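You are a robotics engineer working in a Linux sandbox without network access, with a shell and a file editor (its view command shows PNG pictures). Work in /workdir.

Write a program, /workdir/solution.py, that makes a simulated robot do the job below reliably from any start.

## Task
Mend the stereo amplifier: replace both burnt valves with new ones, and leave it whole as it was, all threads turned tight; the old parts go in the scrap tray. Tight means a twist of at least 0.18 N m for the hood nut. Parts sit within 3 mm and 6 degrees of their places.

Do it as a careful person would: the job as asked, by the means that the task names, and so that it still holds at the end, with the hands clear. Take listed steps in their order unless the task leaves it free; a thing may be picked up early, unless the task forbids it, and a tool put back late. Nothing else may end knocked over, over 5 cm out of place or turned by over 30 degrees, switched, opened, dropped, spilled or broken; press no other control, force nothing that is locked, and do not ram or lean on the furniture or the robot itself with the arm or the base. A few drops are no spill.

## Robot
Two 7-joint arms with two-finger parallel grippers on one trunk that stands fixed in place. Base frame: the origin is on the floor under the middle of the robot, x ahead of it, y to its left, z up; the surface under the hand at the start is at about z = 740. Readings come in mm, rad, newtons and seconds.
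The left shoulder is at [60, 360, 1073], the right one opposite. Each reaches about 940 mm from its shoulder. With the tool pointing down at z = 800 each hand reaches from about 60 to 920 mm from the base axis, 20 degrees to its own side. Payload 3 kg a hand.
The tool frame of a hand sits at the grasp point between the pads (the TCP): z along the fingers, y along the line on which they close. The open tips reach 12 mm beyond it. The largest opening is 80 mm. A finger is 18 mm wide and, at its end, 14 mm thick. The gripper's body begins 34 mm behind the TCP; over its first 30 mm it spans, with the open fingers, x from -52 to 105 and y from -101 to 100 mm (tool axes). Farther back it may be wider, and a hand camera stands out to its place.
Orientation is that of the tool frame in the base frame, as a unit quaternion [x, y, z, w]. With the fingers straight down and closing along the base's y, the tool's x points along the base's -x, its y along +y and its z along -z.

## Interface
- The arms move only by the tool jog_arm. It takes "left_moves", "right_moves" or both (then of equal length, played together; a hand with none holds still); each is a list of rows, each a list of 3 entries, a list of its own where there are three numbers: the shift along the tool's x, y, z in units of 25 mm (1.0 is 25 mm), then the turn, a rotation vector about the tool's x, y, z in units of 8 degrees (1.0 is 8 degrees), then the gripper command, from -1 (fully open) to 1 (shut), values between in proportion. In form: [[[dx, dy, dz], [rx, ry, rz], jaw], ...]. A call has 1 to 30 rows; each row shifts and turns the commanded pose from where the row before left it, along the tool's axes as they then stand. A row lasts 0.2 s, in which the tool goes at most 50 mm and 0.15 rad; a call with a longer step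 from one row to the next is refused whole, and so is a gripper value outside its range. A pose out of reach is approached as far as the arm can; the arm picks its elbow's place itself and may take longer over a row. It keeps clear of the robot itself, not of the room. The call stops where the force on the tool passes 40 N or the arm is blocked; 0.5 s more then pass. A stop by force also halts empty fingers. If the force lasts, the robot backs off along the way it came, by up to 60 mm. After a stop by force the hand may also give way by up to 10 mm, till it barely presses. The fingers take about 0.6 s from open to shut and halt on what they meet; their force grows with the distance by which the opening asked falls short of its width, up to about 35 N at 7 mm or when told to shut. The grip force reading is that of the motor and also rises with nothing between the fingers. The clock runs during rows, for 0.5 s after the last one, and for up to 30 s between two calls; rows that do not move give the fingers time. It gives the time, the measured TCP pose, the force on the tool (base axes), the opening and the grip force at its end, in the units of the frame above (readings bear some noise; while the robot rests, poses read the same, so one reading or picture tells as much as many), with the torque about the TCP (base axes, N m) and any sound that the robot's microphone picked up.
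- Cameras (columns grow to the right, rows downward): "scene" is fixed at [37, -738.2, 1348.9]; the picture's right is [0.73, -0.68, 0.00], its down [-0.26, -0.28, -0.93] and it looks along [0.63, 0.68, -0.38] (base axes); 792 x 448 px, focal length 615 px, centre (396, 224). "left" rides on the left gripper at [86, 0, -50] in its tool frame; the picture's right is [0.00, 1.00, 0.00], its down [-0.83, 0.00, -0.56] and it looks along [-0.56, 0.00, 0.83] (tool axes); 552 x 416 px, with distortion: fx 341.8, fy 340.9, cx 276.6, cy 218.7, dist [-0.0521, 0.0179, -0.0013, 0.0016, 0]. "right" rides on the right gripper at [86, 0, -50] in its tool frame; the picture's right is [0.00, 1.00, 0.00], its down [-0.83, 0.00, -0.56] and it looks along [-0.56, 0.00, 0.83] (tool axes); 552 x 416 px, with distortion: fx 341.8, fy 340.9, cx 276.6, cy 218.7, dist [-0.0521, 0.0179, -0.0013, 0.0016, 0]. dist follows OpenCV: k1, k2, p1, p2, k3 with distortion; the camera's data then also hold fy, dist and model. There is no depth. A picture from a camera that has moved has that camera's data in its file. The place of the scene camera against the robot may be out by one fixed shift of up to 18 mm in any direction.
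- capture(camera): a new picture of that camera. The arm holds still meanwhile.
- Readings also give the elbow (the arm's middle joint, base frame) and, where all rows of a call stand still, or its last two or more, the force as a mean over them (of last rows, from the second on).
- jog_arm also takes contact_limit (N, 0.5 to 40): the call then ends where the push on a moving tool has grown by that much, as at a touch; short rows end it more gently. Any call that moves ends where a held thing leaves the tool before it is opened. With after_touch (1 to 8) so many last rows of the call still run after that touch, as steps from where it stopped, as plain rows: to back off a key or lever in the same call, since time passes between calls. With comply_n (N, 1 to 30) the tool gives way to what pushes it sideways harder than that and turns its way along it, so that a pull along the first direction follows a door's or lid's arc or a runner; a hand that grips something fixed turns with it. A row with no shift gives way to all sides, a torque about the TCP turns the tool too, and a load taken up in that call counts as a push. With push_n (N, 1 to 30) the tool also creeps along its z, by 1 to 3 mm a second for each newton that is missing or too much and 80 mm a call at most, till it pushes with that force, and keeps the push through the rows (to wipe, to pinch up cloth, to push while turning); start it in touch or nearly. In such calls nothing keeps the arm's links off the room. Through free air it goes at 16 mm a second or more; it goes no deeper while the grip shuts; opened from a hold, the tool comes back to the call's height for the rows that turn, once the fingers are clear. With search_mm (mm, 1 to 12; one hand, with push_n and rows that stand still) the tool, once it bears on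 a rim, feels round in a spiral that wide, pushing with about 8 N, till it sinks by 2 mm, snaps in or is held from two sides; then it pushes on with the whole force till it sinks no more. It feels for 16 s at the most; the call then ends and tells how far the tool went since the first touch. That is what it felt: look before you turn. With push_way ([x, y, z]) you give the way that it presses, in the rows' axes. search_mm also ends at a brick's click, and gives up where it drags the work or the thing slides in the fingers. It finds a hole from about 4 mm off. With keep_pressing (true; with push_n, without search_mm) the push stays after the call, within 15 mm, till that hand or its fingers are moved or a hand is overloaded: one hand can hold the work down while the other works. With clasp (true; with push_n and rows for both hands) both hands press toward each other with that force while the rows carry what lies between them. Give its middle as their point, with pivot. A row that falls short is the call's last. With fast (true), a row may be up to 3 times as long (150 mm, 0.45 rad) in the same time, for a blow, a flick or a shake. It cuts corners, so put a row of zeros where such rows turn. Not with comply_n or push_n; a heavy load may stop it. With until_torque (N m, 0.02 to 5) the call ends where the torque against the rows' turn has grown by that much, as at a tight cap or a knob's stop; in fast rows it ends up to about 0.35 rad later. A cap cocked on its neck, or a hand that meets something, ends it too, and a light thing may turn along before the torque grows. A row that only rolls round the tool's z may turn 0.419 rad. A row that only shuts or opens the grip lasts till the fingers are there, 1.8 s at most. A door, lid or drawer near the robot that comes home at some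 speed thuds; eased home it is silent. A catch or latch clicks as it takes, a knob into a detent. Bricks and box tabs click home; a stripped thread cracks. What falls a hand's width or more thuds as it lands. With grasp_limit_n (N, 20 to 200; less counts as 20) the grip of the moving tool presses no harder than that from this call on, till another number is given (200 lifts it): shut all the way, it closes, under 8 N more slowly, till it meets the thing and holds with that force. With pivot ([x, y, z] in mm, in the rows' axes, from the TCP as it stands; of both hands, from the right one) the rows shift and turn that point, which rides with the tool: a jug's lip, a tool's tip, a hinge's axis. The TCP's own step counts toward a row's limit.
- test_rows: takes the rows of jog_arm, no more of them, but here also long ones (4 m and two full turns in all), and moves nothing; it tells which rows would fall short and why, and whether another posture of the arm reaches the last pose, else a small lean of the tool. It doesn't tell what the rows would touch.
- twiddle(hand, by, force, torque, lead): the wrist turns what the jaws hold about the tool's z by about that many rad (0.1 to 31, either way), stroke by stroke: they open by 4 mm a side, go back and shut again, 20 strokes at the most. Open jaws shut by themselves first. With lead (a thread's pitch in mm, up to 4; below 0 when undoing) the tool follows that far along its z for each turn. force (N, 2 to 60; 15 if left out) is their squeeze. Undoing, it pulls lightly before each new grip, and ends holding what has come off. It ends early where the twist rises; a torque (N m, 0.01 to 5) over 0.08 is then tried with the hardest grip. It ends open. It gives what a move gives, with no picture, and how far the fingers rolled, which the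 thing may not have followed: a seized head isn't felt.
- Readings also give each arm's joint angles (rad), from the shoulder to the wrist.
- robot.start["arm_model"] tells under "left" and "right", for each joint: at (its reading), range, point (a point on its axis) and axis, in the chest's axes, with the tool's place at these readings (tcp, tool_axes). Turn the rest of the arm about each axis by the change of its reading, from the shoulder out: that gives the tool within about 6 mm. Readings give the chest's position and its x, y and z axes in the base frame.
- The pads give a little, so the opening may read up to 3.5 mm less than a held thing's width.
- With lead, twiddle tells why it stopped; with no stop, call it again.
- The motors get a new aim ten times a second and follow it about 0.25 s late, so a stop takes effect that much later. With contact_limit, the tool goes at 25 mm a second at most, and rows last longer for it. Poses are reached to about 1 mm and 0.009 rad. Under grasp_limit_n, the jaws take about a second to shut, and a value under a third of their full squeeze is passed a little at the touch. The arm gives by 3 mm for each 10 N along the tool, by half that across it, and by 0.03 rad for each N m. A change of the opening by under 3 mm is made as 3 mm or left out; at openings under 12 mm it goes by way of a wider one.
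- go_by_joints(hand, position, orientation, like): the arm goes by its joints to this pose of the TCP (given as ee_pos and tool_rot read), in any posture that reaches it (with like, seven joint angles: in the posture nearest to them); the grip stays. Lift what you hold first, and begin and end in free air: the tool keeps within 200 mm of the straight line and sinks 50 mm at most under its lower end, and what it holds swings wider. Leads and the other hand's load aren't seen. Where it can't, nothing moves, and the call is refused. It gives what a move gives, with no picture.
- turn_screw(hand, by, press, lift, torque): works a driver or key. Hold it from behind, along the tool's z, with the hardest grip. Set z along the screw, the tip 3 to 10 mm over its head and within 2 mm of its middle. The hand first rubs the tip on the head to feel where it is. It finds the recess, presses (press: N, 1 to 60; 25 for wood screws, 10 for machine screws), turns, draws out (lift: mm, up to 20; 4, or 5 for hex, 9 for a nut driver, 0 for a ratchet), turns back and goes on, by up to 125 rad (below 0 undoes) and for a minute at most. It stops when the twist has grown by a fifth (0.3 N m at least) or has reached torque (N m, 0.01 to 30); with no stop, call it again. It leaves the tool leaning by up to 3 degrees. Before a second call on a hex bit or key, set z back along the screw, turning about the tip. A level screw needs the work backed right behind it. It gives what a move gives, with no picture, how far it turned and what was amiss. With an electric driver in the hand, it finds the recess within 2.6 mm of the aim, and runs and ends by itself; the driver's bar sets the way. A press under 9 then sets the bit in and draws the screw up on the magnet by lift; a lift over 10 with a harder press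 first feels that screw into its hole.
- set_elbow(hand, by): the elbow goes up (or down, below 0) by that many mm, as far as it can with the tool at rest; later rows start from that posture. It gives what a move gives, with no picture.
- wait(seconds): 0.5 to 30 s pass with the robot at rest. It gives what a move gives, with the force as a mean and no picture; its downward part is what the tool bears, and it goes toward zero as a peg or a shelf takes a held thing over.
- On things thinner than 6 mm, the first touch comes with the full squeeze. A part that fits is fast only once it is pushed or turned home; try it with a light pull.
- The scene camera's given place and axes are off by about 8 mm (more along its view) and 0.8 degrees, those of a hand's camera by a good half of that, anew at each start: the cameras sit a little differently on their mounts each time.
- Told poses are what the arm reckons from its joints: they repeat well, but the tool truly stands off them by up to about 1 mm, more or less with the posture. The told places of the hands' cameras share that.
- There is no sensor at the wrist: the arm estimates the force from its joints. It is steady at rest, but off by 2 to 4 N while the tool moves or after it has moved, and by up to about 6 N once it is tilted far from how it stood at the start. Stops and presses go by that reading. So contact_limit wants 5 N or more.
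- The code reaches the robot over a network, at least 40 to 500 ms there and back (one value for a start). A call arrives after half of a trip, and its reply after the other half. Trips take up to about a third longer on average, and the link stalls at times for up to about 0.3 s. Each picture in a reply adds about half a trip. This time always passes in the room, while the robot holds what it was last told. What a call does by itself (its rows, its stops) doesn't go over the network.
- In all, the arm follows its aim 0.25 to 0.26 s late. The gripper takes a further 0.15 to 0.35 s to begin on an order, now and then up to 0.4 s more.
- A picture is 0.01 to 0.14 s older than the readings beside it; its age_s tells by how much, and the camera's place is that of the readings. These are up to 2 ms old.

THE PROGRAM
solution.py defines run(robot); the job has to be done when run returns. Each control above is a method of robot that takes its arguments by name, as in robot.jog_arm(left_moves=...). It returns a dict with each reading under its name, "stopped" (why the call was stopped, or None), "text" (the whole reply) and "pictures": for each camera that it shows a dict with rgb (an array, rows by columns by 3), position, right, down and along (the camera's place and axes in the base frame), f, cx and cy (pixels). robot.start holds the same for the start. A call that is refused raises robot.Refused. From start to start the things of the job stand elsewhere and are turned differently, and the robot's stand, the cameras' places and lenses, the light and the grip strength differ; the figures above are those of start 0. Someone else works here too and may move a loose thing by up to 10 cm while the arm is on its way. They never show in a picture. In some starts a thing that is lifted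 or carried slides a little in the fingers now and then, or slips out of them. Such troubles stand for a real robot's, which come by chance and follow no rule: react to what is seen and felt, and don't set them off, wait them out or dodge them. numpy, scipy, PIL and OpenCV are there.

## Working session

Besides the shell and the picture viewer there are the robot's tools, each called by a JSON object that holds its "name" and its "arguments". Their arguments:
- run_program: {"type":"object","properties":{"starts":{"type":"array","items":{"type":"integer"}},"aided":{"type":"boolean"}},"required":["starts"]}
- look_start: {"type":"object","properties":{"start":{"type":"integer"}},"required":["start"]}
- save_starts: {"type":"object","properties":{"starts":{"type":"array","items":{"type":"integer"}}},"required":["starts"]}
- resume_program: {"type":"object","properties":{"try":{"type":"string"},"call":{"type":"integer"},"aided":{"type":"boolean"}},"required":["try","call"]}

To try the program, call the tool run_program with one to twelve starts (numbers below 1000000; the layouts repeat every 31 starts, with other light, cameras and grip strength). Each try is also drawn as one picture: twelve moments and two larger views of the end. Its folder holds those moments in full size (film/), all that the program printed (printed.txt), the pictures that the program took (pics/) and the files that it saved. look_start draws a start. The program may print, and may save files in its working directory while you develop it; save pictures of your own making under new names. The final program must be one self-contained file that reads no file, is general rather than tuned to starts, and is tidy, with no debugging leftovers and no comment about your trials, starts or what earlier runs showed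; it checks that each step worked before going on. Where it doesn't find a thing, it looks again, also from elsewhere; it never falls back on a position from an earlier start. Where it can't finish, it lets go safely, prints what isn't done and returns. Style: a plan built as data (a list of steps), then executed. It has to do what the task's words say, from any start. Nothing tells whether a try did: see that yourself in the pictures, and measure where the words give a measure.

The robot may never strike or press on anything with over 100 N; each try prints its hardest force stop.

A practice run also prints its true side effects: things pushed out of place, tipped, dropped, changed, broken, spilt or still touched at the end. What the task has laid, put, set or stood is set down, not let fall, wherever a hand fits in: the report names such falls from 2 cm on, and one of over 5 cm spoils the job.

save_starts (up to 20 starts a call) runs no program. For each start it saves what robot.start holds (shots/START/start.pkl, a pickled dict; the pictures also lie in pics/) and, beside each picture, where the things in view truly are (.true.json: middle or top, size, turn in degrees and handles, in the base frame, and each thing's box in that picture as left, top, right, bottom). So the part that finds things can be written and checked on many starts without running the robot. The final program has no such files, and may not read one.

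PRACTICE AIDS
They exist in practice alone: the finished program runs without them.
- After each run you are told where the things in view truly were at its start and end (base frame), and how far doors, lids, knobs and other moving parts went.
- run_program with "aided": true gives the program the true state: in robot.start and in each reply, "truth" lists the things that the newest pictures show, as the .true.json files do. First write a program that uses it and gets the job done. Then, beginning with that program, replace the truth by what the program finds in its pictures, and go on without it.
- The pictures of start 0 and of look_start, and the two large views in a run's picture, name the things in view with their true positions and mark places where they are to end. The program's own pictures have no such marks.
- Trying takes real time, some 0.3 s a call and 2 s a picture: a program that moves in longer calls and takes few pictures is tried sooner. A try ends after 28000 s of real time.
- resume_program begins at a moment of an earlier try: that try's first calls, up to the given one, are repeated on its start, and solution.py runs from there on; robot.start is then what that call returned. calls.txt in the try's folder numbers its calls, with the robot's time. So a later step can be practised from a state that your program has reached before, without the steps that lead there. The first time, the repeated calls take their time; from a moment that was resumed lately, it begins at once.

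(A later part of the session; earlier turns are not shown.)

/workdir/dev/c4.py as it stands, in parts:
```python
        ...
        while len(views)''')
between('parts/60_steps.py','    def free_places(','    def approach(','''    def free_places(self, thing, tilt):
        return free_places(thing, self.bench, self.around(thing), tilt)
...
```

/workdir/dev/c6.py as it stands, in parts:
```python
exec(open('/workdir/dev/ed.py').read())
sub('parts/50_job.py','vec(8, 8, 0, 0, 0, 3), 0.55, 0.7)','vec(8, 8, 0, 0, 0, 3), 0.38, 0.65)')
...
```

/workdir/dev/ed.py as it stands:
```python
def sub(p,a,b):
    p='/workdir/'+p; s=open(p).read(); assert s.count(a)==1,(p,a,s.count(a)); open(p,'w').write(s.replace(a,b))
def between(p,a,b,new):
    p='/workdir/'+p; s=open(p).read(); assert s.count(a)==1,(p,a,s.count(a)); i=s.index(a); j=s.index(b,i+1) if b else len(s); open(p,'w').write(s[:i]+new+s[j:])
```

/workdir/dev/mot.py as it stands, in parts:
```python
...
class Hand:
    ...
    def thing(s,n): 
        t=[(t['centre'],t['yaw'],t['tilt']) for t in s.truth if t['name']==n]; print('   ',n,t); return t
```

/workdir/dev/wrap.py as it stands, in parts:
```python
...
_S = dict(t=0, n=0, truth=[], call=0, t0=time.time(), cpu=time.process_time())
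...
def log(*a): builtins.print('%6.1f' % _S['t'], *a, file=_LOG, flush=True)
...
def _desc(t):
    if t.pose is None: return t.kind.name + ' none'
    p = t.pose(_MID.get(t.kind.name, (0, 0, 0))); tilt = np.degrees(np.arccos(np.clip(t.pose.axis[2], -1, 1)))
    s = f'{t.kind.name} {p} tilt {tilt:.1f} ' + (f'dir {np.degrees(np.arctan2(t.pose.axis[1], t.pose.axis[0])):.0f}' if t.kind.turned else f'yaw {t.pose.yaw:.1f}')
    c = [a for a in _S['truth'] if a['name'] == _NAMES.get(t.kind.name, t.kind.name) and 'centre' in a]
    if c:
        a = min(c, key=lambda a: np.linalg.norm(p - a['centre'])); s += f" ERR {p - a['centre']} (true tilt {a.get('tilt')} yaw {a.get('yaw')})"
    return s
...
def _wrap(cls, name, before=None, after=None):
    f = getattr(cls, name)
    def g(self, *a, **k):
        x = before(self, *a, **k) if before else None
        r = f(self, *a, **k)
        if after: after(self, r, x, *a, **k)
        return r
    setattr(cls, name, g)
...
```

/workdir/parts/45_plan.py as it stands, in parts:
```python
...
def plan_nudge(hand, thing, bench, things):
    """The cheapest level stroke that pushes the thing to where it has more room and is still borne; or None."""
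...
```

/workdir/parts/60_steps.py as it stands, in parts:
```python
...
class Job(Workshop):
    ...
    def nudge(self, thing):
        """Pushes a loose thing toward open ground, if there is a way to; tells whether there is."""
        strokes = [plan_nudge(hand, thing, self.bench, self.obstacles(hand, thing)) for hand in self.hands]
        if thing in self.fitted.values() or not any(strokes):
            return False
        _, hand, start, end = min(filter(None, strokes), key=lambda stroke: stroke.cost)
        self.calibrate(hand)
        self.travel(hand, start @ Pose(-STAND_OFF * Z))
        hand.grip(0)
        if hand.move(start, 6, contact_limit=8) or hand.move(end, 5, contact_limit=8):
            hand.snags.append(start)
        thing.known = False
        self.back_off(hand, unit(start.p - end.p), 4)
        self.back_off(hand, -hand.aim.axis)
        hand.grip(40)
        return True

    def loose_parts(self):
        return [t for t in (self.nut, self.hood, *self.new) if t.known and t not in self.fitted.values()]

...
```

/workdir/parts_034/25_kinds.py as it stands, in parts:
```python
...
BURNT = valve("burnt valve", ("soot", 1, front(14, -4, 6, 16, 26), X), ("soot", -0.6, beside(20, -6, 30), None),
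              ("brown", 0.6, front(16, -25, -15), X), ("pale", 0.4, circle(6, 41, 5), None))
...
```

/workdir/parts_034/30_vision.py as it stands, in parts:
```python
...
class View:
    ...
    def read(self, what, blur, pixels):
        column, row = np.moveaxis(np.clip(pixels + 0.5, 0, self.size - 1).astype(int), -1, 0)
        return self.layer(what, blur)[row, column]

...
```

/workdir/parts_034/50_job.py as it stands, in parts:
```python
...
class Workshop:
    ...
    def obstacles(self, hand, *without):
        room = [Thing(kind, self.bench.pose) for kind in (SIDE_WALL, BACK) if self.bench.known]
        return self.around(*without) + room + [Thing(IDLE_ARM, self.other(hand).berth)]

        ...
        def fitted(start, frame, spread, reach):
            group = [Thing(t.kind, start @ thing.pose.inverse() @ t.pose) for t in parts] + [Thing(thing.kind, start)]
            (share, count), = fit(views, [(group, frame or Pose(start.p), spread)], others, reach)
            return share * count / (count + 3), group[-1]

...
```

```bash
cd /workdir && python - <<'E'
exec(open('dev/ed.py').read())
sub('parts/60_steps.py','''        strokes = [plan_nudge(hand, thing, self.bench, self.obstacles(hand, thing)) for hand in self.hands]
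        if thing in self.fitted.values() or not any(strokes):
            return False
''','''        hands = self.hands if thing in self.loose_parts() or thing.kind is BURNT else ()
        strokes = [plan_nudge(hand, thing, self.bench, self.obstacles(hand, thing)) for hand in hands]
        if thing in self.fitted.values() or not any(strokes):
            return False
''') if 0 else None
E
cat >> dev/wrap.py <<'E'
_wrap(Job, 'nudge', lambda j, t: log(' NUDGE', _desc(t)), lambda j, r, x, t: log('  nudge ->', r))
E
cat > dev/x173.py <<'E'
_restore0 = _restore
def _restore(job, *a):
    _restore0(job, *a)
    for h in job.hands: h.aim = h.pose
    job.hands[1].parked = False
    job.hands[1].opening = 40
    for v in job.new:
        if v not in job.fitted.values(): v.known = False
    _S['call'] = 241
E
sh dev/mk.sh runs/034_start173/state229.pkl dev/x173.py
```

```text
1878 solution.py
```

{"name": "resume_program", "arguments": {"try": "034_start173", "call": 241, "aided": true}}

```text
start 173: the program ran to its end; ended at 1040 s after 193 calls; force stops 0; side effects: none; picture: runs/035_start173/film.png
truly, at the start (base frame, mm): valve hood middle [499.0, -426.0, 862.0], turned -135.0 degrees; new valve middle [698.0, -148.0, 763.0], turned 112.0 degrees; new valve middle [639.0, -310.0, 763.0], turned -140.0 degrees; hood nut middle [499.0, -426.0, 881.0], turned -135.0 degrees; burnt valve middle [529.0, -396.0, 834.0], turned -135.0 degrees; burnt valve middle [470.0, -455.0, 834.0], turned -135.0 degrees; scrap top [319.0, -641.0, 752.0], turned -135.0 degrees; scrap tray middle [319.0, -641.0, 765.0], turned -135.0 degrees; stereo amplifier middle [519.0, -446.0, 817.0], turned -135.0 degrees; valve holder middle [694.0, -252.0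, 758.0], turned -135.0 degrees; kit board middle [538.0, -465.0, 744.0], turned -135.0 degrees
truly, at the end (base frame, mm): valve hood middle [500.0, -426.0, 862.0], turned -135.0 degrees; new valve middle [470.0, -455.0, 834.0], turned 108.0 degrees; new valve middle [529.0, -396.0, 834.0], turned -144.0 degrees; hood nut middle [499.0, -426.0, 881.0], turned -136.0 degrees; burnt valve middle [346.0, -616.0, 768.0], turned 42.0 degrees; burnt valve middle [305.0, -660.0, 768.0], turned 41.0 degrees; scrap top [319.0, -641.0, 752.0], turned -135.0 degrees
truly, parts that move: teal mailer right front ear turns from 90 (shut) to 0 (open) degrees: -0 at the start, -0 to -0 on the way, -0 at the end; teal mailer front wall turns from 90 (shut) to 0 (open) degrees: 0 at the start, 0 to 0 on the way, 0 at the end
[808] While trying to screw the hood nut on tight: the fingers did not close on the nut.
[1040] The amplifier is mended.
robot 1040 s, real 1588 s, cpu 37 s, 434 calls, 53 looks
```

```bash
cd /workdir && grep -v "settle" runs/035_start173/log.txt | cut -c1-230 | head -150
```

```text
   0.0 STEP plug a new valve into the left socket #241
   0.0  FIND new valve [ 638.7 -308.1  763.7] tilt 92.0 dir -60 ERR [20.7 21.9  0.7] (true tilt 92 yaw -146.0)
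 607.6   look 30 right #245 [ 669.4 -360.6 1001.5] axis [   0   -1 -100] w 40.0 q [-0.5  0.3  0.5  1.9 -0.2  1.  -2. ]
 613.7   look 31 right #250 [ 577.9 -308.5 1001. ] axis [   0    0 -100] w 40.0 q [-0.3  0.   0.4  2.3 -0.   0.9  0.1]
 613.7    sight 1.02 new valve [ 617.8 -329.   763.2] tilt 92.0 dir -54 ERR [-0.2  1.   0.2] (true tilt 92 yaw -146.0)
 613.7    seen new valve [ 617.8 -329.   763.2] tilt 92.0 dir -54 ERR [-0.2  1.   0.2] (true tilt 92 yaw -146.0) 
 613.7  move_over new valve None
 613.7  move_over new valve None
 613.7  NUDGE new valve [ 617.8 -329.   763.2] tilt 92.0 dir -54 ERR [-0.2  1.   0.2] (true tilt 92 yaw -146.0)
 627.6   shut on 0.0
 630.4    #254 jog_arm {'right_moves': 10, 'contact_limit': 8} [ 569.9 -289.3  768.3] F [-1.  -2.9 -2.5] w 0.0 q [-0.2  0.6  0.4  2.1 -0.6  0.7 -0.2] | None |  
 632.6    #255 jog_arm {'right_moves': 8, 'contact_limit': 8} [ 606.9 -298.5  768.1] F [ 0.2 -1.6  0. ] w 0.0 q [-0.2  0.7  0.4  2.  -0.5  0.8 -0.2] | None |  
 636.5   nudge -> True
 636.5  FIND new valve [ 617.8 -329.   763.2] tilt 92.0 dir -54 ERR [-20.2  16.   -0.8] (true tilt 92 yaw -161.0)
 640.2   look 32 right #262 [ 571.4 -368.  1001.3] axis [   0    0 -100] w 40.0 q [-0.5 -0.   0.5  2.3  0.   0.9 -0.7]
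 646.2   look 33 right #267 [ 675.5 -349.6 1001.6] axis [   0    0 -100] w 40.0 q [-0.6  0.3  0.6  1.9 -0.2  1.  -2.6]
 646.2    sight 1.01 new valve [ 638.1 -343.6  763.8] tilt 92.0 dir -70 ERR [ 0.1  1.4 -0.2] (true tilt 92 yaw -161.0)
 646.2    seen new valve [ 638.1 -343.6  763.8] tilt 92.0 dir -70 ERR [ 0.1  1.4 -0.2] (true tilt 92 yaw -161.0) 
 646.2  move_over new valve 6.4
 646.2  approach right new valve [ 638.1 -343.6  763.8] tilt 92.0 dir -70 ERR [ 0.1  1.4 -0.2] (true tilt 92 yaw -161.0) lean -105 cost 3.4 [  6.8   0.  -21.8]
 657.8   look 34 right #272 [ 641.3 -306.   822.3] axis [-16 -30 -94] w 54.0 q [-0.2  0.6  0.3  1.9 -0.6  1.  -1.4]
 657.8    seen new valve [ 638.1 -344.5  764.6] tilt 92.0 dir -70 ERR [0.1 0.5 0.6] (true tilt 92 yaw -161.0) moved 1.2 mm 0.0 deg
 662.6    #274 jog_arm {'right_moves': 10, 'contact_limit': 8} [ 633.2 -323.8  770.6] F [ 1.8  0.3 -1.9] w 37.0 q [-0.2  0.7  0.3  1.9 -0.6  0.9 -1.4] | None |  
 662.6   approach -> True
 663.8   shut on 30.5
 665.4   lifted, width 30.5
 665.4  hover right [ 701.6 -130.8  762.9] cost 6.4
 671.2   look 35 right #282 [ 721.6 -122.   813.9] axis [-20 -10 -97] w 30.5 q [ 0.2  1.   0.2  1.2 -0.2  1.2  0. ]
 671.2    seen new valve [ 702.6 -131.   805.3] tilt 93.7 dir -155 ERR [-0.4 -0.  -0.7] (true tilt 92 yaw 113.0) moved 1.7 mm 1.4 deg
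 672.7   hover -> [-0.2 -0.1  0.4] 1.7 deg
 676.9    #285 jog_arm {'right_moves': 12, 'contact_limit': 5} [ 721.6 -122.3  770.4] F [ 0.8 -0.7 -0.3] w 30.5 q [ 0.2  1.1  0.2  1.2 -0.2  1.2  0. ] | stopped in row 12 (right hand): the force on the tool changed by as much as w
 677.7   release new valve [ 702.  -131.3  763. ] tilt 92.2 dir -155 ERR [-0.  -0.3 -1. ] (true tilt 91 yaw 114.0) w 30.5
 682.0   look 36 right #290 [ 733.8 -115.8  824.8] axis [-22 -11 -97] w 46.5 q [ 0.2  1.   0.2  1.1 -0.2  1.3 -0. ]
 682.0    seen new valve [ 701.4 -131.6  764.3] tilt 92.0 dir -155 ERR [-0.6  0.4  1.3] (true tilt 92 yaw 114.0) moved 1.5 mm 0.7 deg
 682.0  approach left new valve [ 701.4 -131.6  764.3] tilt 92.0 dir -155 ERR [-0.6  0.4  1.3] (true tilt 92 yaw 114.0) lean 45 cost 0.7 [0. 0. 6.]
 702.5   look 37 left #302 [ 485.  -362.1  990.3] axis [  5 -26 -96] w 50.0 q [ 0.8  1.   0.5  0.8 -0.3  1.1 -0.3]
 710.1   look 38 left #308 [ 468.7 -373.4  991.9] axis [ 25 -43 -87] w 50.0 q [ 0.6  1.   0.8  1.2 -0.9  0.7 -2.7]
 710.1     fit 0.89/455 0.99/124
 710.1     fit 0.89/455 0.99/124
 710.1   calibrated left True [ 4.  -2.7  2.9] [-0.1  0.2  0.2] bias [0.4 0.1 0.7] amplifier [ 517.8 -445.9  818. ] tilt 0.0 yaw -45.1 ERR [-1.2  0.1  1. ] (true tilt 0 yaw -135.0)
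 717.8   look 39 left #314 [ 659.6 -150.2  802.7] axis [ 67  31 -68] w 50.0 q [ 0.8  1.1  0.1  1.2 -1.2  1.  -1.2]
 717.8    seen new valve [ 701.4 -133.   764.4] tilt 92.0 dir -155 ERR [-0.6 -1.   1.4] (true tilt 92 yaw 114.0) moved 1.4 mm 0.2 deg
 722.5    #316 jog_arm {'left_moves': 10, 'contact_limit': 8} [ 695.8 -134.9  762.7] F [-1.1 -0.8  2.3] w 50.0 q [ 0.7  1.2  0.1  1.  -1.2  0.9 -1.2] | None |  
 722.5   approach -> True
 723.8   shut on 28.1
 725.4   lifted, width 28.1
 725.4  hover left [ 527.7 -396.3  835. ] cost 1.6
 733.6   look 40 left #324 [ 527.8 -396.9  868.6] axis [  0 -71 -71] w 27.8 q [ 0.6  1.4  0.8  0.9 -0.4  0.5 -0.7]
 733.6    seen new valve [ 527.7 -397.3  861.7] tilt 0.1 dir 53 ERR [-1.3 -1.3  0.7] (true tilt 1 yaw -144.0) moved 1.1 mm 0.2 deg
 733.6    seen amplifier [ 517.7 -445.9  818.3] tilt 0.0 yaw -44.9 ERR [-1.3  0.1  1.3] (true tilt 0 yaw -135.0) moved 0.3 mm 0.1 deg
 735.2   hover -> [-0.2  0.3  1.2] 0.2 deg
 736.6    #326 jog_arm {'left_moves': 4, 'contact_limit': 6} [ 528.3 -394.8  855.6] F [-1.5 -1.6  0.6] w 27.8 q [ 0.6  1.4  0.8  0.9 -0.4  0.4 -0.7] | None |  
 740.5    #327 jog_arm {'left_moves': 5, 'push_n': 28, 'search_mm': 4} [ 528.4 -395.8  840.4] F [-2.7  0.6  1.1] w 27.8 q [ 0.6  1.5  0.8  0.8 -0.4  0.4 -0.7] | stopped in row 5 (left hand): it sank and bears again, or is held fro
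 740.5   release new valve [ 527.7 -397.5  834.8] tilt 0.4 dir 51 ERR [-1.3 -1.5  0.8] (true tilt 0 yaw -144.0) w 27.8
 744.8   look 41 left #331 [ 528.  -357.5  879.3] axis [  0 -71 -70] w 43.8 q [ 0.4  1.3  0.8  1.2 -0.4  0.3 -0.7]
 744.8    seen new valve [ 527.6 -396.6  835.1] tilt 0.7 dir -110 ERR [-1.4 -0.6  1.1] (true tilt 0 yaw -144.0) moved 1.0 mm 1.0 deg
 744.8   seated left socket 0.0 mm 0.0 deg
 744.8 STEP put the hood back on #331
 744.8  approach right hood [ 397.2 -775.7  758.8] tilt 0.2 yaw -45.1 ERR [-0.8  0.3  0.8] (true tilt 0 yaw -135.0) lean 0 cost 1.0 [ 0.  0. -7.]
 749.3    #334 set_elbow {'hand': 'left', 'by': 200} [ 471.7 -113.1  980. ] F [-1.8 -0.5 -0.2] w 43.8 q [ 0.   0.3  0.8  2.2  0.5  0.4 -0.7] | None |  
 753.2    #336 set_elbow {'hand': 'left', 'by': 200} [ 414.   130.5 1081.7] F [-1.4  0.5  0.7] w 43.8 q [ 0.3 -0.5  0.2  2.6  0.5  1.  -0.5] | None |  
 761.0    #341 set_elbow {'hand': 'right', 'by': 200} [ 364.1 -628.2 1023.4] F [ 1.9 -1.8 -0.9] w 46.5 q [-0.3 -0.4 -0.4  2.6 -0.2  0.9 -0.9] | None |  
 766.6   look 42 right #346 [ 398.1 -775.2  817.2] axis [   0    0 -100] w 65.5 q [-0.4  0.5 -0.4  2.3  0.4  0.5 -1.9]
 766.6    seen hood [ 397.2 -775.4  759. ] tilt 0.0 yaw -45.1 ERR [-0.8  0.6  1. ] (true tilt 0 yaw -135.0) moved 0.3 mm 0.1 deg
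 771.3    #348 jog_arm {'right_moves': 10, 'contact_limit': 8} [ 398.8 -775.7  761.4] F [ 1.9 -1.5 -1.2] w 65.5 q [-0.5  0.6 -0.3  2.2  0.5  0.4 -2. ] | None |  
 771.3   approach -> True
 773.0   shut on 43.9
 774.7   lifted, width 43.9
 774.7  hover right [ 497.9 -426.2  874.3] cost 2.3
 782.9   look 43 right #357 [ 498.4 -426.4  890.9] axis [   0    0 -100] w 43.9 q [ 0.2  0.  -0.3  2.6  0.   0.5 -0.9]
 782.9    seen hood [ 497.9 -426.9  887.7] tilt 0.3 yaw -45.1 ERR [-0.1  0.1  0.7] (true tilt 0 yaw -135.0) moved 0.3 mm 0.2 deg
 782.9    seen amplifier [ 518.4 -445.3  817.1] tilt 0.0 yaw -45.2 ERR [-0.6  0.7  0.1] (true tilt 0 yaw -135.0) moved 1.6 mm 0.2 deg
 784.4   hover -> [ 1.4  1.2 -1.4] 0.3 deg
 787.1    #359 jog_arm {'right_moves': 9, 'contact_limit': 5} [ 500.3 -425.2  865.4] F [ 0.7  1.6 -2.3] w 43.9 q [ 0.2  0.1 -0.3  2.6  0.1  0.5 -1. ] | stopped in row 9 (right hand): the force on the tool changed by as much as was
 787.1   release hood [ 499.3 -425.4  862.6] tilt 0.3 yaw -45.1 ERR [-0.7  0.6  0.6] (true tilt 0 yaw -135.0) w 43.9
 791.3   look 44 right #363 [ 499.7 -424.9  920.8] axis [   0    0 -100] w 60.0 q [ 0.1 -0.1 -0.3  2.6 -0.   0.6 -0.9]
 791.3    seen hood [ 499.6 -425.5  862.6] tilt 0.1 yaw -45.2 ERR [-0.4  0.5  0.6] (true tilt 0 yaw -135.0) moved 0.4 mm 0.3 deg
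 791.3   seated hood 0.0 mm 0.0 deg
 791.3 STEP screw the hood nut on tight #363
 791.3  approach right nut [ 496.8 -672.2  756.7] tilt 0.0 dir 162 ERR [-1.2  0.8  0.7] (true tilt 0 yaw -93.0) lean 0 cost 0.2 [0.  0.  7.5]
 799.0   look 45 right #369 [ 495.3 -671.8  819.6] axis [  -1    0 -100] w 47.9 q [-0.2  0.4 -0.4  2.2  0.3  0.5 -1.5]
 799.0    seen nut [ 496.5 -672.7  757.3] tilt 0.0 dir 162 ERR [-1.5  0.3  1.3] (true tilt 0 yaw -93.0) moved 0.8 mm 0.0 deg
 803.8    #371 jog_arm {'right_moves': 10, 'contact_limit': 8} [ 496.7 -672.8  765. ] F [ 1.6 -0.2 -2.1] w 47.9 q [-0.3  0.6 -0.3  2.2  0.4  0.4 -1.6] | None |  
 803.8   approach -> True
 805.5   shut on 0.0
 808.5 PRINT While trying to screw the hood nut on tight: the fingers did not close on the nut.
 808.5  approach right nut [ 496.5 -672.7  757.3] tilt 0.0 dir 162 ERR [ 55.5 -55.7   1.3] (true tilt 0 yaw -89.0) lean 0 cost 0.2 [0.  0.  7.5]
 812.3   look 46 right #379 [ 496.7 -673.6  820.7] axis [   0    0 -100] w 48.0 q [-0.2  0.4 -0.4  2.2  0.3  0.5 -1.5]
 812.3    NOT SEEN nut [ 496.5 -672.7  757.3] tilt 0.0 dir 162 ERR [ 55.5 -55.7   1.3] (true tilt 0 yaw -89.0) moved 0.0 mm 0.0 deg
 812.3   approach -> False
 812.3  FIND nut [ 496.5 -672.7  757.3] tilt 0.0 dir 162 ERR [ 55.5 -55.7   1.3] (true tilt 0 yaw -89.0)
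 816.8   look 47 right #383 [ 449.4 -711.3 1002.2] axis [   1    0 -100] w 48.0 q [-0.2  0.  -0.5  2.2  0.   0.9 -1.4]
 822.9   look 48 right #388 [ 485.4 -612.8 1002.5] axis [   0    0 -100] w 48.0 q [-0.2 -0.1 -0.4  2.3 -0.   0.9  0.9]
 822.9    sight 1.08 nut [ 440.5 -616.8  756.8] tilt 0.0 dir -152 ERR [-0.5  0.2  0.8] (true tilt 0 yaw -89.0)
 822.9    seen nut [ 440.5 -616.8  756.8] tilt 0.0 dir -152 ERR [-0.5  0.2  0.8] (true tilt 0 yaw -89.0) 
 822.9  approach right nut [ 440.5 -616.8  756.8] tilt 0.0 dir -152 ERR [-0.5  0.2  0.8] (true tilt 0 yaw -89.0) lean 0 cost 0.7 [0.  0.  7.5]
 832.4   look 49 right #395 [ 441.2 -616.5  820.3] axis [   0    0 -100] w 48.0 q [-0.3  0.3 -0.2  2.5  0.2  0.4 -1.8]
 832.4    seen nut [ 440.2 -617.3  757.1] tilt 0.0 dir -152 ERR [-0.8 -0.3  1.1] (true tilt 0 yaw -89.0) moved 0.7 mm 0.0 deg
 837.3    #397 jog_arm {'right_moves': 10, 'contact_limit': 8} [ 440.8 -618.4  764.7] F [ 2.  -2.  -1.3] w 48.0 q [-0.4  0.4 -0.2  2.5  0.3  0.2 -1.8] | None |  
 837.3   approach -> True
 839.2   shut on 25.3
 840.9   lifted, width 25.3
 840.9  hover right [ 498.7 -425.5  887.1] cost 0.7
 847.0   look 50 right #405 [ 498.1 -425.5  919.3] axis [   0    0 -100] w 25.3 q [-0.  -0.  -0.1  2.6 -0.   0.6 -0.8]
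 847.0    seen nut [ 498.7 -425.1  910.7] tilt 0.8 dir -149 ERR [-0.3  0.9  0.7] (true tilt 0 yaw -112.0) moved 0.5 mm 0.5 deg
 847.0    seen amplifier [ 519.1 -445.2  817. ] tilt 0.0 yaw -45.2 ERR [0.1 0.8 0. ] (true tilt 0 yaw -135.0) moved 0.7 mm 0.0 deg
 848.5   hover -> [ 0.2 -0.2  1. ] 0.8 deg
 851.1    #407 jog_arm {'right_moves': 9, 'contact_limit': 5} [ 498.7 -426.   895.3] F [ 1.7 -0.3  0.5] w 24.4 q [-0.   0.  -0.1  2.6 -0.   0.6 -0.8] | stopped in row 9 (right hand): the force on the tool changed by as much as was
 902.4    #408 twiddle {'hand': 'right', 'by': 12, 'force': 25, 'lead': np.float64(1.0), 'torque': 0.3} [ 499.  -425.7  894. ] F [ 2.8 -1.2  0. ] w 38.6 q [-0.1  0.  -0.1  2.6 -0.   0.5 -1.3] | None |  12.008
 904.2  approach right nut [ 498.8 -425.2  885.4] tilt 0.2 dir 105 ERR [-0.2  0.8  0.4] (true tilt 0 yaw -88.0) lean 0 cost 0.0 [0.  0.  7.5]
 908.7   look 51 right #414 [ 499.2 -424.8  950.6] axis [   0   -1 -100] w 47.6 q [-0.1 -0.1 -0.1  2.6 -0.   0.7 -0.9]
 908.7    seen amplifier [ 519.3 -445.3  816.9] tilt 0.0 yaw -45.2 ERR [ 0.3  0.7 -0.1] (true tilt 0 yaw -135.0) moved 0.3 mm 0.0 deg
 908.7    seen nut [ 498.7 -425.6  885.7] tilt 0.2 dir 105 ERR [-0.3  0.4  0.7] (true tilt 0 yaw -88.0) moved 0.6 mm 0.0 deg
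 913.2    #416 jog_arm {'right_moves': 10, 'contact_limit': 8} [ 499.6 -425.1  895.4] F [ 1.3 -0.4 -1.8] w 47.6 q [-0.1  0.  -0.1  2.6 -0.   0.5 -0.9] | None |  
 913.2   approach -> True
 978.5    #417 twiddle {'hand': 'right', 'by': 31, 'force': 25, 'lead': np.float64(1.0), 'torque': 0.3} [ 499.  -425.7  891.9] F [ 2.5 -1.2 -1.2] w 41.2 q [-0.1  0.  -0.1  2.6 -0.   0.5  1.7] | None |  18.326
 980.4  approach right nut [ 498.7 -425.6  882.8] tilt 0.2 dir 105 ERR [-0.3  0.4  0.8] (true tilt 0 yaw -57.0) lean 0 cost 0.0 [0.  0.  7.5]
 989.2   look 52 right #425 [ 498.9 -424.8  947.6] axis [   0    0 -100] w 48.3 q [ 0.1 -0.1 -0.2  2.6 -0.   0.7 -0.9]
 989.2    seen amplifier [ 519.2 -445.2  817. ] tilt 0.0 yaw -45.2 ERR [0.2 0.8 0. ] (true tilt 0 yaw -135.0) moved 0.2 mm 0.0 deg
 989.2    seen nut [ 498.5 -425.6  883. ] tilt 0.2 dir 105 ERR [-0.5  0.4  1. ] (true tilt 0 yaw -57.0) moved 0.1 mm 0.0 deg
 993.7    #427 jog_arm {'right_moves': 10, 'contact_limit': 8} [ 499.5 -426.3  892. ] F [-0.3 -0.3  0.4] w 48.3 q [ 0.1  0.  -0.2  2.6  0.   0.5 -1. ] | None |  
 993.7   approach -> True
1032.6    #428 twiddle {'hand': 'right', 'by': 31, 'force': 25, 'lead': np.float64(1.0), 'torque': 0.3} [ 499.  -425.5  890.8] F [ 1.2  0.4 -1.7] w 39.6 q [ 0.   0.  -0.2  2.6  0.   0.5 -0.5] | the twist at the wrist rose to the t
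1035.6   look 53 right #431 [ 498.3 -425.2  946.6] axis [   0    0 -100] w 39.6 q [ 0.  -0.1 -0.2  2.6 -0.   0.7 -0.5]
1035.6    seen nut [ 498.5 -425.6  881.6] tilt 0.6 dir -143 ERR [-0.5  0.4  0.6] (true tilt 0 yaw -136.0) moved 0.2 mm 0.6 deg
1035.6   seated hood nut 0.0 mm 0.0 deg
1035.6 STEP take the hands clear #431
1039.9 PRINT The amplifier is mended.
1039.9 maxrss 193
```

```bash
cd /workdir && python - <<'E'
exec(open('dev/ed.py').read())
sub('parts/60_steps.py','''        strokes = [plan_nudge(hand, thing, self.bench, self.obstacles(hand, thing)) for hand in self.hands]
        if thing in self.fitted.values() or not any(strokes):
            return False
''','''        hands = () if thing in self.fitted.values() else self.hands
        strokes = [plan_nudge(hand, thing, self.bench, self.obstacles(hand, thing)) for hand in hands]
        if not any(strokes):
            return False
''')
E
sh dev/mk.sh final; awk 'length>120' solution.py; grep -n "open(\|pickle\|truth\|log(" solution.py; python -m pyflakes solution.py 2>&1 | head; cp -r parts parts_035; cat parts/20_shapes.py parts/30_vision.py
```

```text
1705 solution.py
390:        self.image = np.log(rgb + 20)
python3.13: No module named pyflakes


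# ---------------------------------------------------------------- shapes
# A kind of thing has solids (for clearance and for what hides what), edges and colour patches.

def block(x0, x1, y0, y1, z0, z1, corner=0):
    return [(x0 + x1) / 2, (y0 + y1) / 2, (z0 + z1) / 2, abs(x1 - x0) / 2, abs(y1 - y0) / 2, abs(z1 - z0) / 2, corner]


def rod(r, z0, z1, x=0, y=0):
    return block(x - r, x + r, y - r, y + r, z0, z1, r)


def skin(solid, spacing):
    """Points on the surface of a solid."""
    middle, half, corner = solid[:3], solid[3:6], solid[6]
    ticks = [np.linspace(-h, h, int(np.ceil(2 * h / spacing)) + 1) for h in half]
    points = np.stack(np.meshgrid(*ticks), -1).reshape(-1, 3)
    points = points[(abs(points) > half - 1e-6).any(1)]
    out = np.sign(points[:, :2]) * np.maximum(abs(points[:, :2]) - half[:2] + corner, 0)
    size = np.linalg.norm(out, axis=1, keepdims=True) + 1e-9
    points[:, :2] -= out * np.maximum(1 - corner / size, 0)
    return points + middle


def marks(points, tangents, face, other, radius=0):
    """Edge marks: place, direction, the normals of the two faces that meet there, and a flank's radius."""
    return np.hstack([np.broadcast_to(a, points.shape) for a in (points, tangents, face, other)]
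                     + [np.full((len(points), 1), radius)])


def line(a, b, spacing):
    a, b = vec(*a), vec(*b)
    count = max(1, round(np.linalg.norm(b - a) / spacing))
    return a + (np.arange(count)[:, None] + 0.5) / count * (b - a)


def circle(r, z, count, x=0, y=0, arc=360):
    angles = np.radians(((np.arange(count) + 0.5) / count - 0.5) * arc)
    return np.c_[x + r * np.cos(angles), y + r * np.sin(angles), np.full(count, z)]


def area(x0, x1, y0, y1, z, spacing):
    return np.vstack([line(p, (p[0], y1, z), spacing) for p in line((x0, y0, z), (x1, y0, z), spacing)])


def ridge(a, b, face, other=None, spacing=5):
    return marks(line(a, b, spacing), unit(vec(*b) - a), face, face if other is None else other)


def frame(x0, x1, y0, y1, z, spacing, inset=2, face=Z):
    """The four sides of a level rectangle."""
    return ([ridge((x, y0 + inset, z), (x, y1 - inset, z), face, side, spacing) for x, side in ((x0, -X), (x1, X))]
            + [ridge((x0 + inset, y, z), (x1 - inset, y, z), face, side, spacing) for y, side in ((y0, -Y), (y1, Y))])


def border(x0, x1, y0, y1, z, spacing):
    """Points along the sides of a level rectangle."""
    return np.vstack(frame(x0, x1, y0, y1, z, spacing))[:, :3]


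def ring(r, z, face=Z, x=0, y=0, hole=False, count=20):
    out = circle(1, 0, count)
    return marks(circle(r, z, count, x, y), np.cross(Z, out), face, face if hole else out)


def flanks(r, z0, z1, spacing=3):
    """The outline of a turned thing, whose x is taken toward the camera."""
    return [marks(line((0, s * r, z0), (0, s * r, z1), spacing), Z, X, X, r) for s in (1, -1)]


class Kind:
    def __init__(self, name, solids, edges=(), patches=(), turned=False):
        self.name, self.solids, self.turned = name, np.array(solids, float), turned
        self.edges, self.patches = np.vstack(edges) if edges else None, patches
        self.anchor = patches[0][2].mean(0) * (Z if turned else 1) if patches else np.zeros(3)
        self.low = (self.solids[:, :3] - self.solids[:, 3:6]).min(0)
        self.high = (self.solids[:, :3] + self.solids[:, 3:6]).max(0)

    @cached_property
    def skin(self):
        return np.vstack([skin(s, 4.7 if s[3:6].max() < 13 else 11) for s in self.solids])

    @cached_property
    def spikes(self):
        """Points on top of the thin solids, which might pass between the points of another kind's skin."""
        thin = [skin(s, 6) for s in self.solids if s[3:5].min() < 6]
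        return np.vstack([np.zeros((0, 3))] + [p[p[:, 2] > p[:, 2].max() - 1] for p in thin])

    def distance(self, points):
        if len(points) > 4000:
            return np.concatenate([self.distance(part) for part in np.array_split(points, len(points) // 2000)])
        corner = self.solids[:, 6]
        q = abs(points[:, None] - self.solids[:, :3]) - self.solids[:, 3:6]
        x, y, z = q[..., 0] + corner, q[..., 1] + corner, q[..., 2]
        flat = np.hypot(np.maximum(x, 0), np.maximum(y, 0)) + np.minimum(np.maximum(x, y), 0) - corner
        return (np.hypot(np.maximum(flat, 0), np.maximum(z, 0)) + np.minimum(np.maximum(flat, z), 0)).min(1)

    def pierced(self, starts, ends):
        """Which of the straight lines pass through one of the solids."""
        way, middles, halves = ends - starts + 1e-9, self.solids[:, :3], self.solids[:, 3:6] - 0.3
        sides = [(middles + s * halves - starts[:, None]) / way[:, None] for s in (-1, 1)]
        enter, leave = np.maximum(np.minimum(*sides).max(2), 0), np.minimum(np.maximum(*sides).min(2), 1)
        ray, box = np.nonzero(enter < leave)
        shares = np.linspace(enter[ray, box], leave[ray, box], 7)[1:-1, :, None]
        inside = self.distance((starts[ray] + shares * way[ray]).reshape(-1, 3)) < -0.3
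        return np.isin(np.arange(len(starts)), ray[inside.reshape(5, -1).any(0)])


class Thing:
    def __init__(self, kind, pose=None):
        self.kind, self.pose, self.known = kind, pose, pose is not None
        self.glimpse = 0, None                   # the merit and the pose of the best sight so far, however doubtful

    def off(self, goal):
        """How far it is from the goal, in mm and in degrees."""
        return apart(self.pose, swung(self.pose, goal.p, goal.axis) if self.kind.turned else goal)


def gap(points, things, most=30.0):
    """Distance of each point from the nearest of the things, up to the most that matters."""
    gaps = np.full(points.shape[:-1], most)
    for thing in things:
        local = (points - thing.pose.p) @ thing.pose.R
        near = ((local > thing.kind.low - most) & (local < thing.kind.high + most)).all(-1)
        gaps[near] = np.minimum(gaps[near], thing.kind.distance(local[near]))
    return gaps


def placed(points, poses):
    """The points as each of the poses carries them."""
    return np.array([a.p for a in poses])[:, None] + points @ np.array([a.R.T for a in poses])


def tops(points, things):
    """The free level surfaces of upright things, over and under the points."""
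    heights = {t.pose.p[2] + solid[2] + solid[5] for t in things for solid in t.kind.solids}
    spots = np.vstack([points * (1, 1, 0) + height * Z for height in heights])
    return spots[(gap(spots - Z, things, 1.0) < 0) & (gap(spots + 2 * Z, things, 1.0) > 0)]


# ---------------------------------------------------------------- seeing

CAMERA = Pose((86.3, 0, -50.45), turn(Y, -34.25) @ turn(Z, 90))     # a hand's camera in the tool's frame

GREY = vec(0.09, -0.05, 4.82)                 # the mat's usual colour: log red/green, log blue/green, log green
COLOURS = {"grey": ((-0.04, -0.05, -0.7), (0.05, 0.04, 0.4)), "green": ((-0.5, -0.22, -1.5), (-0.08, -0.03, 0.5)),
           "red": ((0.45, -0.25, -2.0), (2.0, 0.05, 0.5)), "wood": ((0.1, -0.5, -0.6), (0.33, -0.27, 0.8)),
           "brass": ((-0.15, -1.3, -1.5), (0.55, -0.53, 1.0)), "cream": ((-0.06, -0.26, -0.3), (0.11, -0.12, 1.0)),
           "brown": ((0.27, -0.27, -2.0), (0.62, -0.07, -0.3)), "dark": ((-0.06, -0.25, -3.0), (0.15, 0.08, -0.3)),
           "soot": ((0.05, -0.23, -3.0), (0.4, -0.04, -0.7)), "pale": ((-0.08, -0.1, -0.4), (0.2, 0.04, 1.0)),
           "steel": ((-0.1, -0.14, -1.2), (0.12, 0.05, 1.0))}


class View:
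    """One picture, undistorted, with the place of its camera."""

    def __init__(self, picture, mount=Pose(), opening=None, slack=np.zeros(3)):
        self.told = Pose(picture["position"], np.transpose([picture["right"], picture["down"], picture["along"]]))
        self.mount, self.slack, self.maps = mount, slack, {}
        self.focal = vec(picture["f"], picture.get("fy", picture["f"]))
        self.centre = vec(picture["cx"], picture["cy"])
        matrix = np.array([[self.focal[0], 0, self.centre[0]], [0, self.focal[1], self.centre[1]], [0, 0, 1]])
        rgb = cv2.undistort(np.float32(picture["rgb"]), matrix, np.array(picture.get("dist", np.zeros(5))))
        self.image = np.log(rgb + 20)
        self.size = vec(*rgb.shape[1::-1])
        self.fingers = None if opening is None else gripper(round(opening, 1))

    @property
    def camera(self):
        return (self.told @ self.mount).shifted(self.slack)

    @property
    def tool(self):
        return (self.told @ CAMERA.inverse()).shifted(self.slack)

    def project(self, points):
        """Pixels of the points, whether they lie in the picture, and the points in the camera's frame."""
        local = self.camera.inverse()(points)
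        pixels = local[..., :2] / np.maximum(local[..., 2:], 1) * self.focal + self.centre
        return pixels, (local[..., 2] > 20) & ((pixels > 4) & (pixels < self.size - 5)).all(-1), local

    def across(self, local, tangents):
        """Unit normals, in the picture, of edges through these points of the camera's frame."""
        normal = np.cross(local, tangents @ self.camera.R)[..., :2]
        return normal / (np.linalg.norm(normal, axis=-1, keepdims=True) + 1e-9)

    def colours(self):
        r, g, b = cv2.split(cv2.GaussianBlur(self.image, None, 1.0))
        return cv2.merge([r - g, b - g, g])

    def layer(self, what, blur):
        """A map of how well each pixel matches a colour or, for None, of the edges' doubled direction."""
        if (what, blur) not in self.maps:
            if what:
                low, high = np.float32(COLOURS[what] + GREY)
                colours = self.colours()
                off = (colours - np.clip(colours, low, high)) / np.float32((0.025, 0.03, 0.12))
                values = np.exp(-0.5 * np.sum(off ** 2, 2))
            else:
                dy, dx = np.gradient(cv2.GaussianBlur(self.image, None, 0.5 + 0.3 * blur), axis=(0, 1))
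                xx, yy, xy = np.sum(dx * dx, 2), np.sum(dy * dy, 2), np.sum(dx * dy, 2)
                values = cv2.merge([xx - yy, 2 * xy]) / (xx + yy + (0.09 / (1 + blur)) ** 2)[..., None]
            self.maps[what, blur] = cv2.GaussianBlur(values, None, 0.7 * blur)
        return self.maps[what, blur]

    def read(self, what, blur, pixels):
        column, row = np.moveaxis(np.clip(pixels + 0.5, 0, self.size - 1).astype(int), -1, 0)
        return self.layer(what, blur)[row, column]

    def hidden(self, points, things):
        """Which of the points lie behind one of the things, or behind the fingers."""
        things = things + [Thing(self.fingers, self.tool)] if self.fingers else things
        way = unit(self.camera.p - points)
        rays = np.stack([points + 2.5 * way, self.camera.p - 50 * way])
        return np.any([np.zeros(len(points))] + [t.kind.pierced(*t.pose.inverse()(rays)) for t in things], 0)

    def steps(self, pixels, normals, reach):
        """Where the picture changes along each normal: offsets in pixels, and strengths from 0 to 1."""
        offsets = np.arange(-reach - 1.5, reach + 1.6, 0.5)
        spots = pixels[:, None] + offsets[:, None] * normals[:, None]
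        profile = sum(cv2.remap(self.image, np.float32(spots + k * normals[:, None, ::-1] * (1, -1)), None,
                                cv2.INTER_LINEAR, borderMode=cv2.BORDER_REPLICATE) for k in (-1, 0, 1)) / 3
        slope = np.linalg.norm(profile[:, 4:] - profile[:, :-4], axis=2)
        before, here, after = slope[:, :-2], slope[:, 1:-1], slope[:, 2:]
        fraction = 0.5 * (before - after) / np.minimum(before - 2 * here + after, -1e-6)
        peak = (here > before) & (here >= after)
        return offsets[3:-3] + 0.5 * fraction * peak, peak * here ** 3 / (here ** 3 + 0.16 ** 3)


def facing(p, R, camera):
    """Axes of turned things, rolled about their z till their x points toward the camera."""
    z = R[..., 2]
    y = unit(np.cross(z, camera - p) + 1e-9)
    return np.stack([np.cross(y, z), y, z], -1)


def outline(thing, view, others):
    """The thing's edge marks that the view can show: places and directions."""
    edges, pose, camera = thing.kind.edges, thing.pose, view.camera.p
    if thing.kind.turned:
        pose = Pose(pose.p, facing(pose.p, pose.R, camera))
    eye, points = pose.inverse()(camera), edges[:, :3].copy()
    if thing.kind.turned:
        lean = np.minimum(edges[:, 12] / eye[0], 1)
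        points += np.c_[edges[:, 12] * lean, points[:, 1] * (np.sqrt(1 - lean ** 2) - 1), 0 * lean]
    sight = unit(eye - points)
    seen = np.maximum(np.sum(sight * edges[:, 6:9], 1), np.sum(sight * edges[:, 9:12], 1)) > 0.1
    points, tangents = pose(points), edges[:, 3:6] @ pose.R.T
    seen &= view.project(points)[1]
    if others is not None:
        seen[seen] = ~view.hidden(points[seen], others)
    return points[seen], tangents[seen]


def fit(views, groups, others=(), reach=8, mount=None, slack=0.01):
    """Moves groups of things till their edges lie on those of the pictures.

    A group is its things, a frame, and how far it may shift (mm) and turn (degrees) in that frame.
    With mount, the camera's seat on the hand is fitted too; slack is how far each view's place may be out.
    Gives for each group the share of its marks that found an edge, and their number."""
    spread = np.concatenate([s for _, _, s in groups] + [np.zeros(6) if mount is None else mount]
                            + [np.full(3 * len(views), slack)]) + 1e-4
    total, seat = np.zeros(len(spread)), 6 * len(groups)
    everything = list(others) + [t for things, _, _ in groups for t in things]
    frames = [pose for _, pose, _ in groups]
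    for width in np.r_[np.geomspace(reach, 2, 5), 2]:
        found = []
        for v, view in enumerate(views):
            parts = [(g, outline(t, view, everything)) for g, group in enumerate(groups) for t in group[0]]
            if mount is not None:
                parts.append((-1, outline(Thing(view.fingers, view.tool), view, None)))
            for g, (points, tangents) in (part for part in parts if len(part[1][0])):
                pixels, _, local = view.project(points)
                normals = view.across(local, tangents)
                flat = normals * view.focal / local[:, 2:]
                pull = np.c_[flat, -np.sum(flat * local[:, :2], 1) / local[:, 2]] @ view.camera.R.T
                J = np.zeros((len(points), len(spread)))
                bodies = [(seat, view.camera, -1)] + ([(6 * g, frames[g], 1)] if g >= 0 else [])
                for column, pose, sign in bodies:
                    lever = np.radians(np.cross(points - pose.p, pull))
                    J[:, column:column + 6] = sign * np.c_[pull @ pose.R, lever @ pose.R]
                J[:, seat + 6 + 3 * v:seat + 9 + 3 * v] = -pull * (g >= 0)
                play = np.maximum(0.4 * view.focal[0] / local[:, 2:], 1.2)         # pixels that a mark may be off
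                found.append((J, *view.steps(pixels, normals, np.ceil(1.5 * width)), play, np.full(len(J), g)))
        if not found:
            return [(0.0, 0)] * (len(groups) + (mount is not None))
        J, offsets, strengths, play, owners = map(np.concatenate, zip(*found))
        change = np.zeros(len(spread))
        for blur in width * vec(0.6, 0.5, 0.4, 0.35):
            likely = strengths * np.exp(-0.5 * ((offsets - (J @ change)[:, None]) / blur) ** 2)
            weight = likely.sum(1) / (likely.sum(1) + 0.25) / (0.4 + 0.4 * blur) ** 2
            target = (likely * offsets).sum(1) / (likely.sum(1) + 1e-9)
            change = np.linalg.solve(J.T @ (weight[:, None] * J) + np.diag(spread ** -2.0),
                                     J.T @ (weight * target) - total / spread ** 2)
        total += change
        for g, (things, _, _) in enumerate(groups):
            shift = frames[g].nudged(change[6 * g:]) @ frames[g].inverse()
            frames[g] = shift @ frames[g]
            for thing in things:
                thing.pose = shift @ thing.pose
        for v, view in enumerate(views):
            view.mount, view.slack = view.mount.nudged(change[seat:]), view.slack + change[seat + 6 + 3 * v:][:3]
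    support = (strengths * (abs(offsets - (J @ change)[:, None]) < play)).max(1)
    return [(support[owners == g].sum() / max(np.sum(owners == g), 1), np.sum(owners == g))
            for g in list(range(len(groups))) + [-1] * (mount is not None)]


def rate(kind, p, R, views, blur, most=70):
    """For many poses of a kind: how well its edges, and how well its colours, agree with the pictures."""
    edges = kind.edges[::len(kind.edges) // most + 1]
    sums = np.zeros((1 + len(kind.patches), 2, len(p)))
    for view in views:
        axes = facing(p, R, view.camera.p) if kind.turned else R
        eye, across = np.einsum("nij,ni->nj", axes, view.camera.p - p), axes.transpose(0, 2, 1)
        pixels, seen, local = view.project(p[:, None] + edges[:, :3] @ across)
        seen &= np.maximum(*(eye @ n.T - np.sum(n * edges[:, :3], 1) for n in (edges[:, 6:9], edges[:, 9:12]))) > 0
        x, y = np.moveaxis(view.across(local, edges[:, 3:6] @ across), -1, 0)
        grain = view.read(None, blur, pixels)
        sums[0] += np.sum(seen * (grain[..., 0] * (x * x - y * y) + grain[..., 1] * 2 * x * y), 1), seen.sum(1)
        for total, (colour, _, points, normal) in zip(sums[1:], kind.patches):
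            pixels, seen, _ = view.project(p[:, None] + points @ across)
            if normal is not None:
                seen &= eye @ normal[:, None] > points @ normal
            total += np.sum(seen * view.read(colour, blur, pixels), 1), seen.sum(1)
    fewest = 0.5 * vec(len(edges), *(len(patch[2]) for patch in kind.patches))
    means = sums[:, 0] / np.maximum(sums[:, 1], fewest[:, None])
    weights = vec(*(patch[1] for patch in kind.patches))
    return means[0], weights @ means[1:] / max(np.maximum(weights, 0).sum(), 1)


def hone(kind, views, p, R, jitter, axes=np.eye(3), count=1):
    """Breeds the best of the given poses, shaken along the axes by less and less; gives the winners."""
    chance = np.random.default_rng(0)
    ends = np.array([kind.low, kind.high]) * (Z if kind.turned else 1)
    cell = np.ptp(kind.edges[:, :3], axis=0).max() / 6
    for blur, keep, scale in ((4, 120, 1.0), (3, 50, 0.7), (2, 24, 0.4), (1.5, 12, 0.2), (1, count, 0)):
        score = np.concatenate([sum(rate(kind, p[i:i + 3000], R[i:i + 3000], views, blur))
                                for i in range(0, len(p), 3000)])
        spans = (p[:, None] + ends @ R.transpose(0, 2, 1)).reshape(-1, 6)
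        best = []
        while len(best) < keep and score.max() > -9:
            best.append(score.argmax())
            score[np.linalg.norm(spans - spans[best[-1]], axis=1) < cell * (1.3 - scale * 0.6)] = -9
        if not scale:
            return [Pose(p[i], R[i]) for i in best]
        brood = 3000 // len(best)
        p, R = np.repeat(p[best], brood, 0), np.repeat(R[best], brood, 0)
        noise = chance.normal(size=(len(p), 6)) * jitter * scale * (np.arange(len(p)) % brood > 0)[:, None]
        twist = Rotation.from_rotvec(np.radians(noise[:, 3:] @ axes.T)).as_matrix()
        p, R = p + noise[:, :3] @ axes.T + (R - twist @ R) @ kind.anchor, twist @ R


def search(kind, views, spots, attitudes, jitter, count=1):
    """The likeliest poses of a kind whose first colour patch lies at one of the spots, best first."""
    looks = [(view.read(kind.patches[0][0], 3, pixels), seen)
             for view in views for pixels, seen, _ in [view.project(spots)]]
    match = sum(value * seen for value, seen in looks) / np.maximum(sum(seen for _, seen in looks), 1)
    spots = np.random.default_rng(0).permutation(spots[match > 0.25])[:60000 // len(attitudes)]
    if not len(spots):
        return []
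    R = np.tile(attitudes, (len(spots), 1, 1))
    return hone(kind, views, np.repeat(spots, len(attitudes), 0) - R @ kind.anchor, R, jitter, count=count)


def seat(views):
    """A first guess of how the camera sits on its hand, from where the fingers show."""
    best = np.zeros(3)
    for step, count, blur in ((2.0, 8, 4), (0.7, 4, 2)):
        shifts = best + step * np.mgrid[(slice(-count, count + 1),) * 3].reshape(3, -1).T
        score = sum(rate(v.fingers, v.tool.p - shifts @ v.told.R.T, np.tile(v.tool.R, (len(shifts), 1, 1)),
                         [v], blur)[0] for v in views)
        best = shifts[score.argmax()]
    return Pose(best)
```

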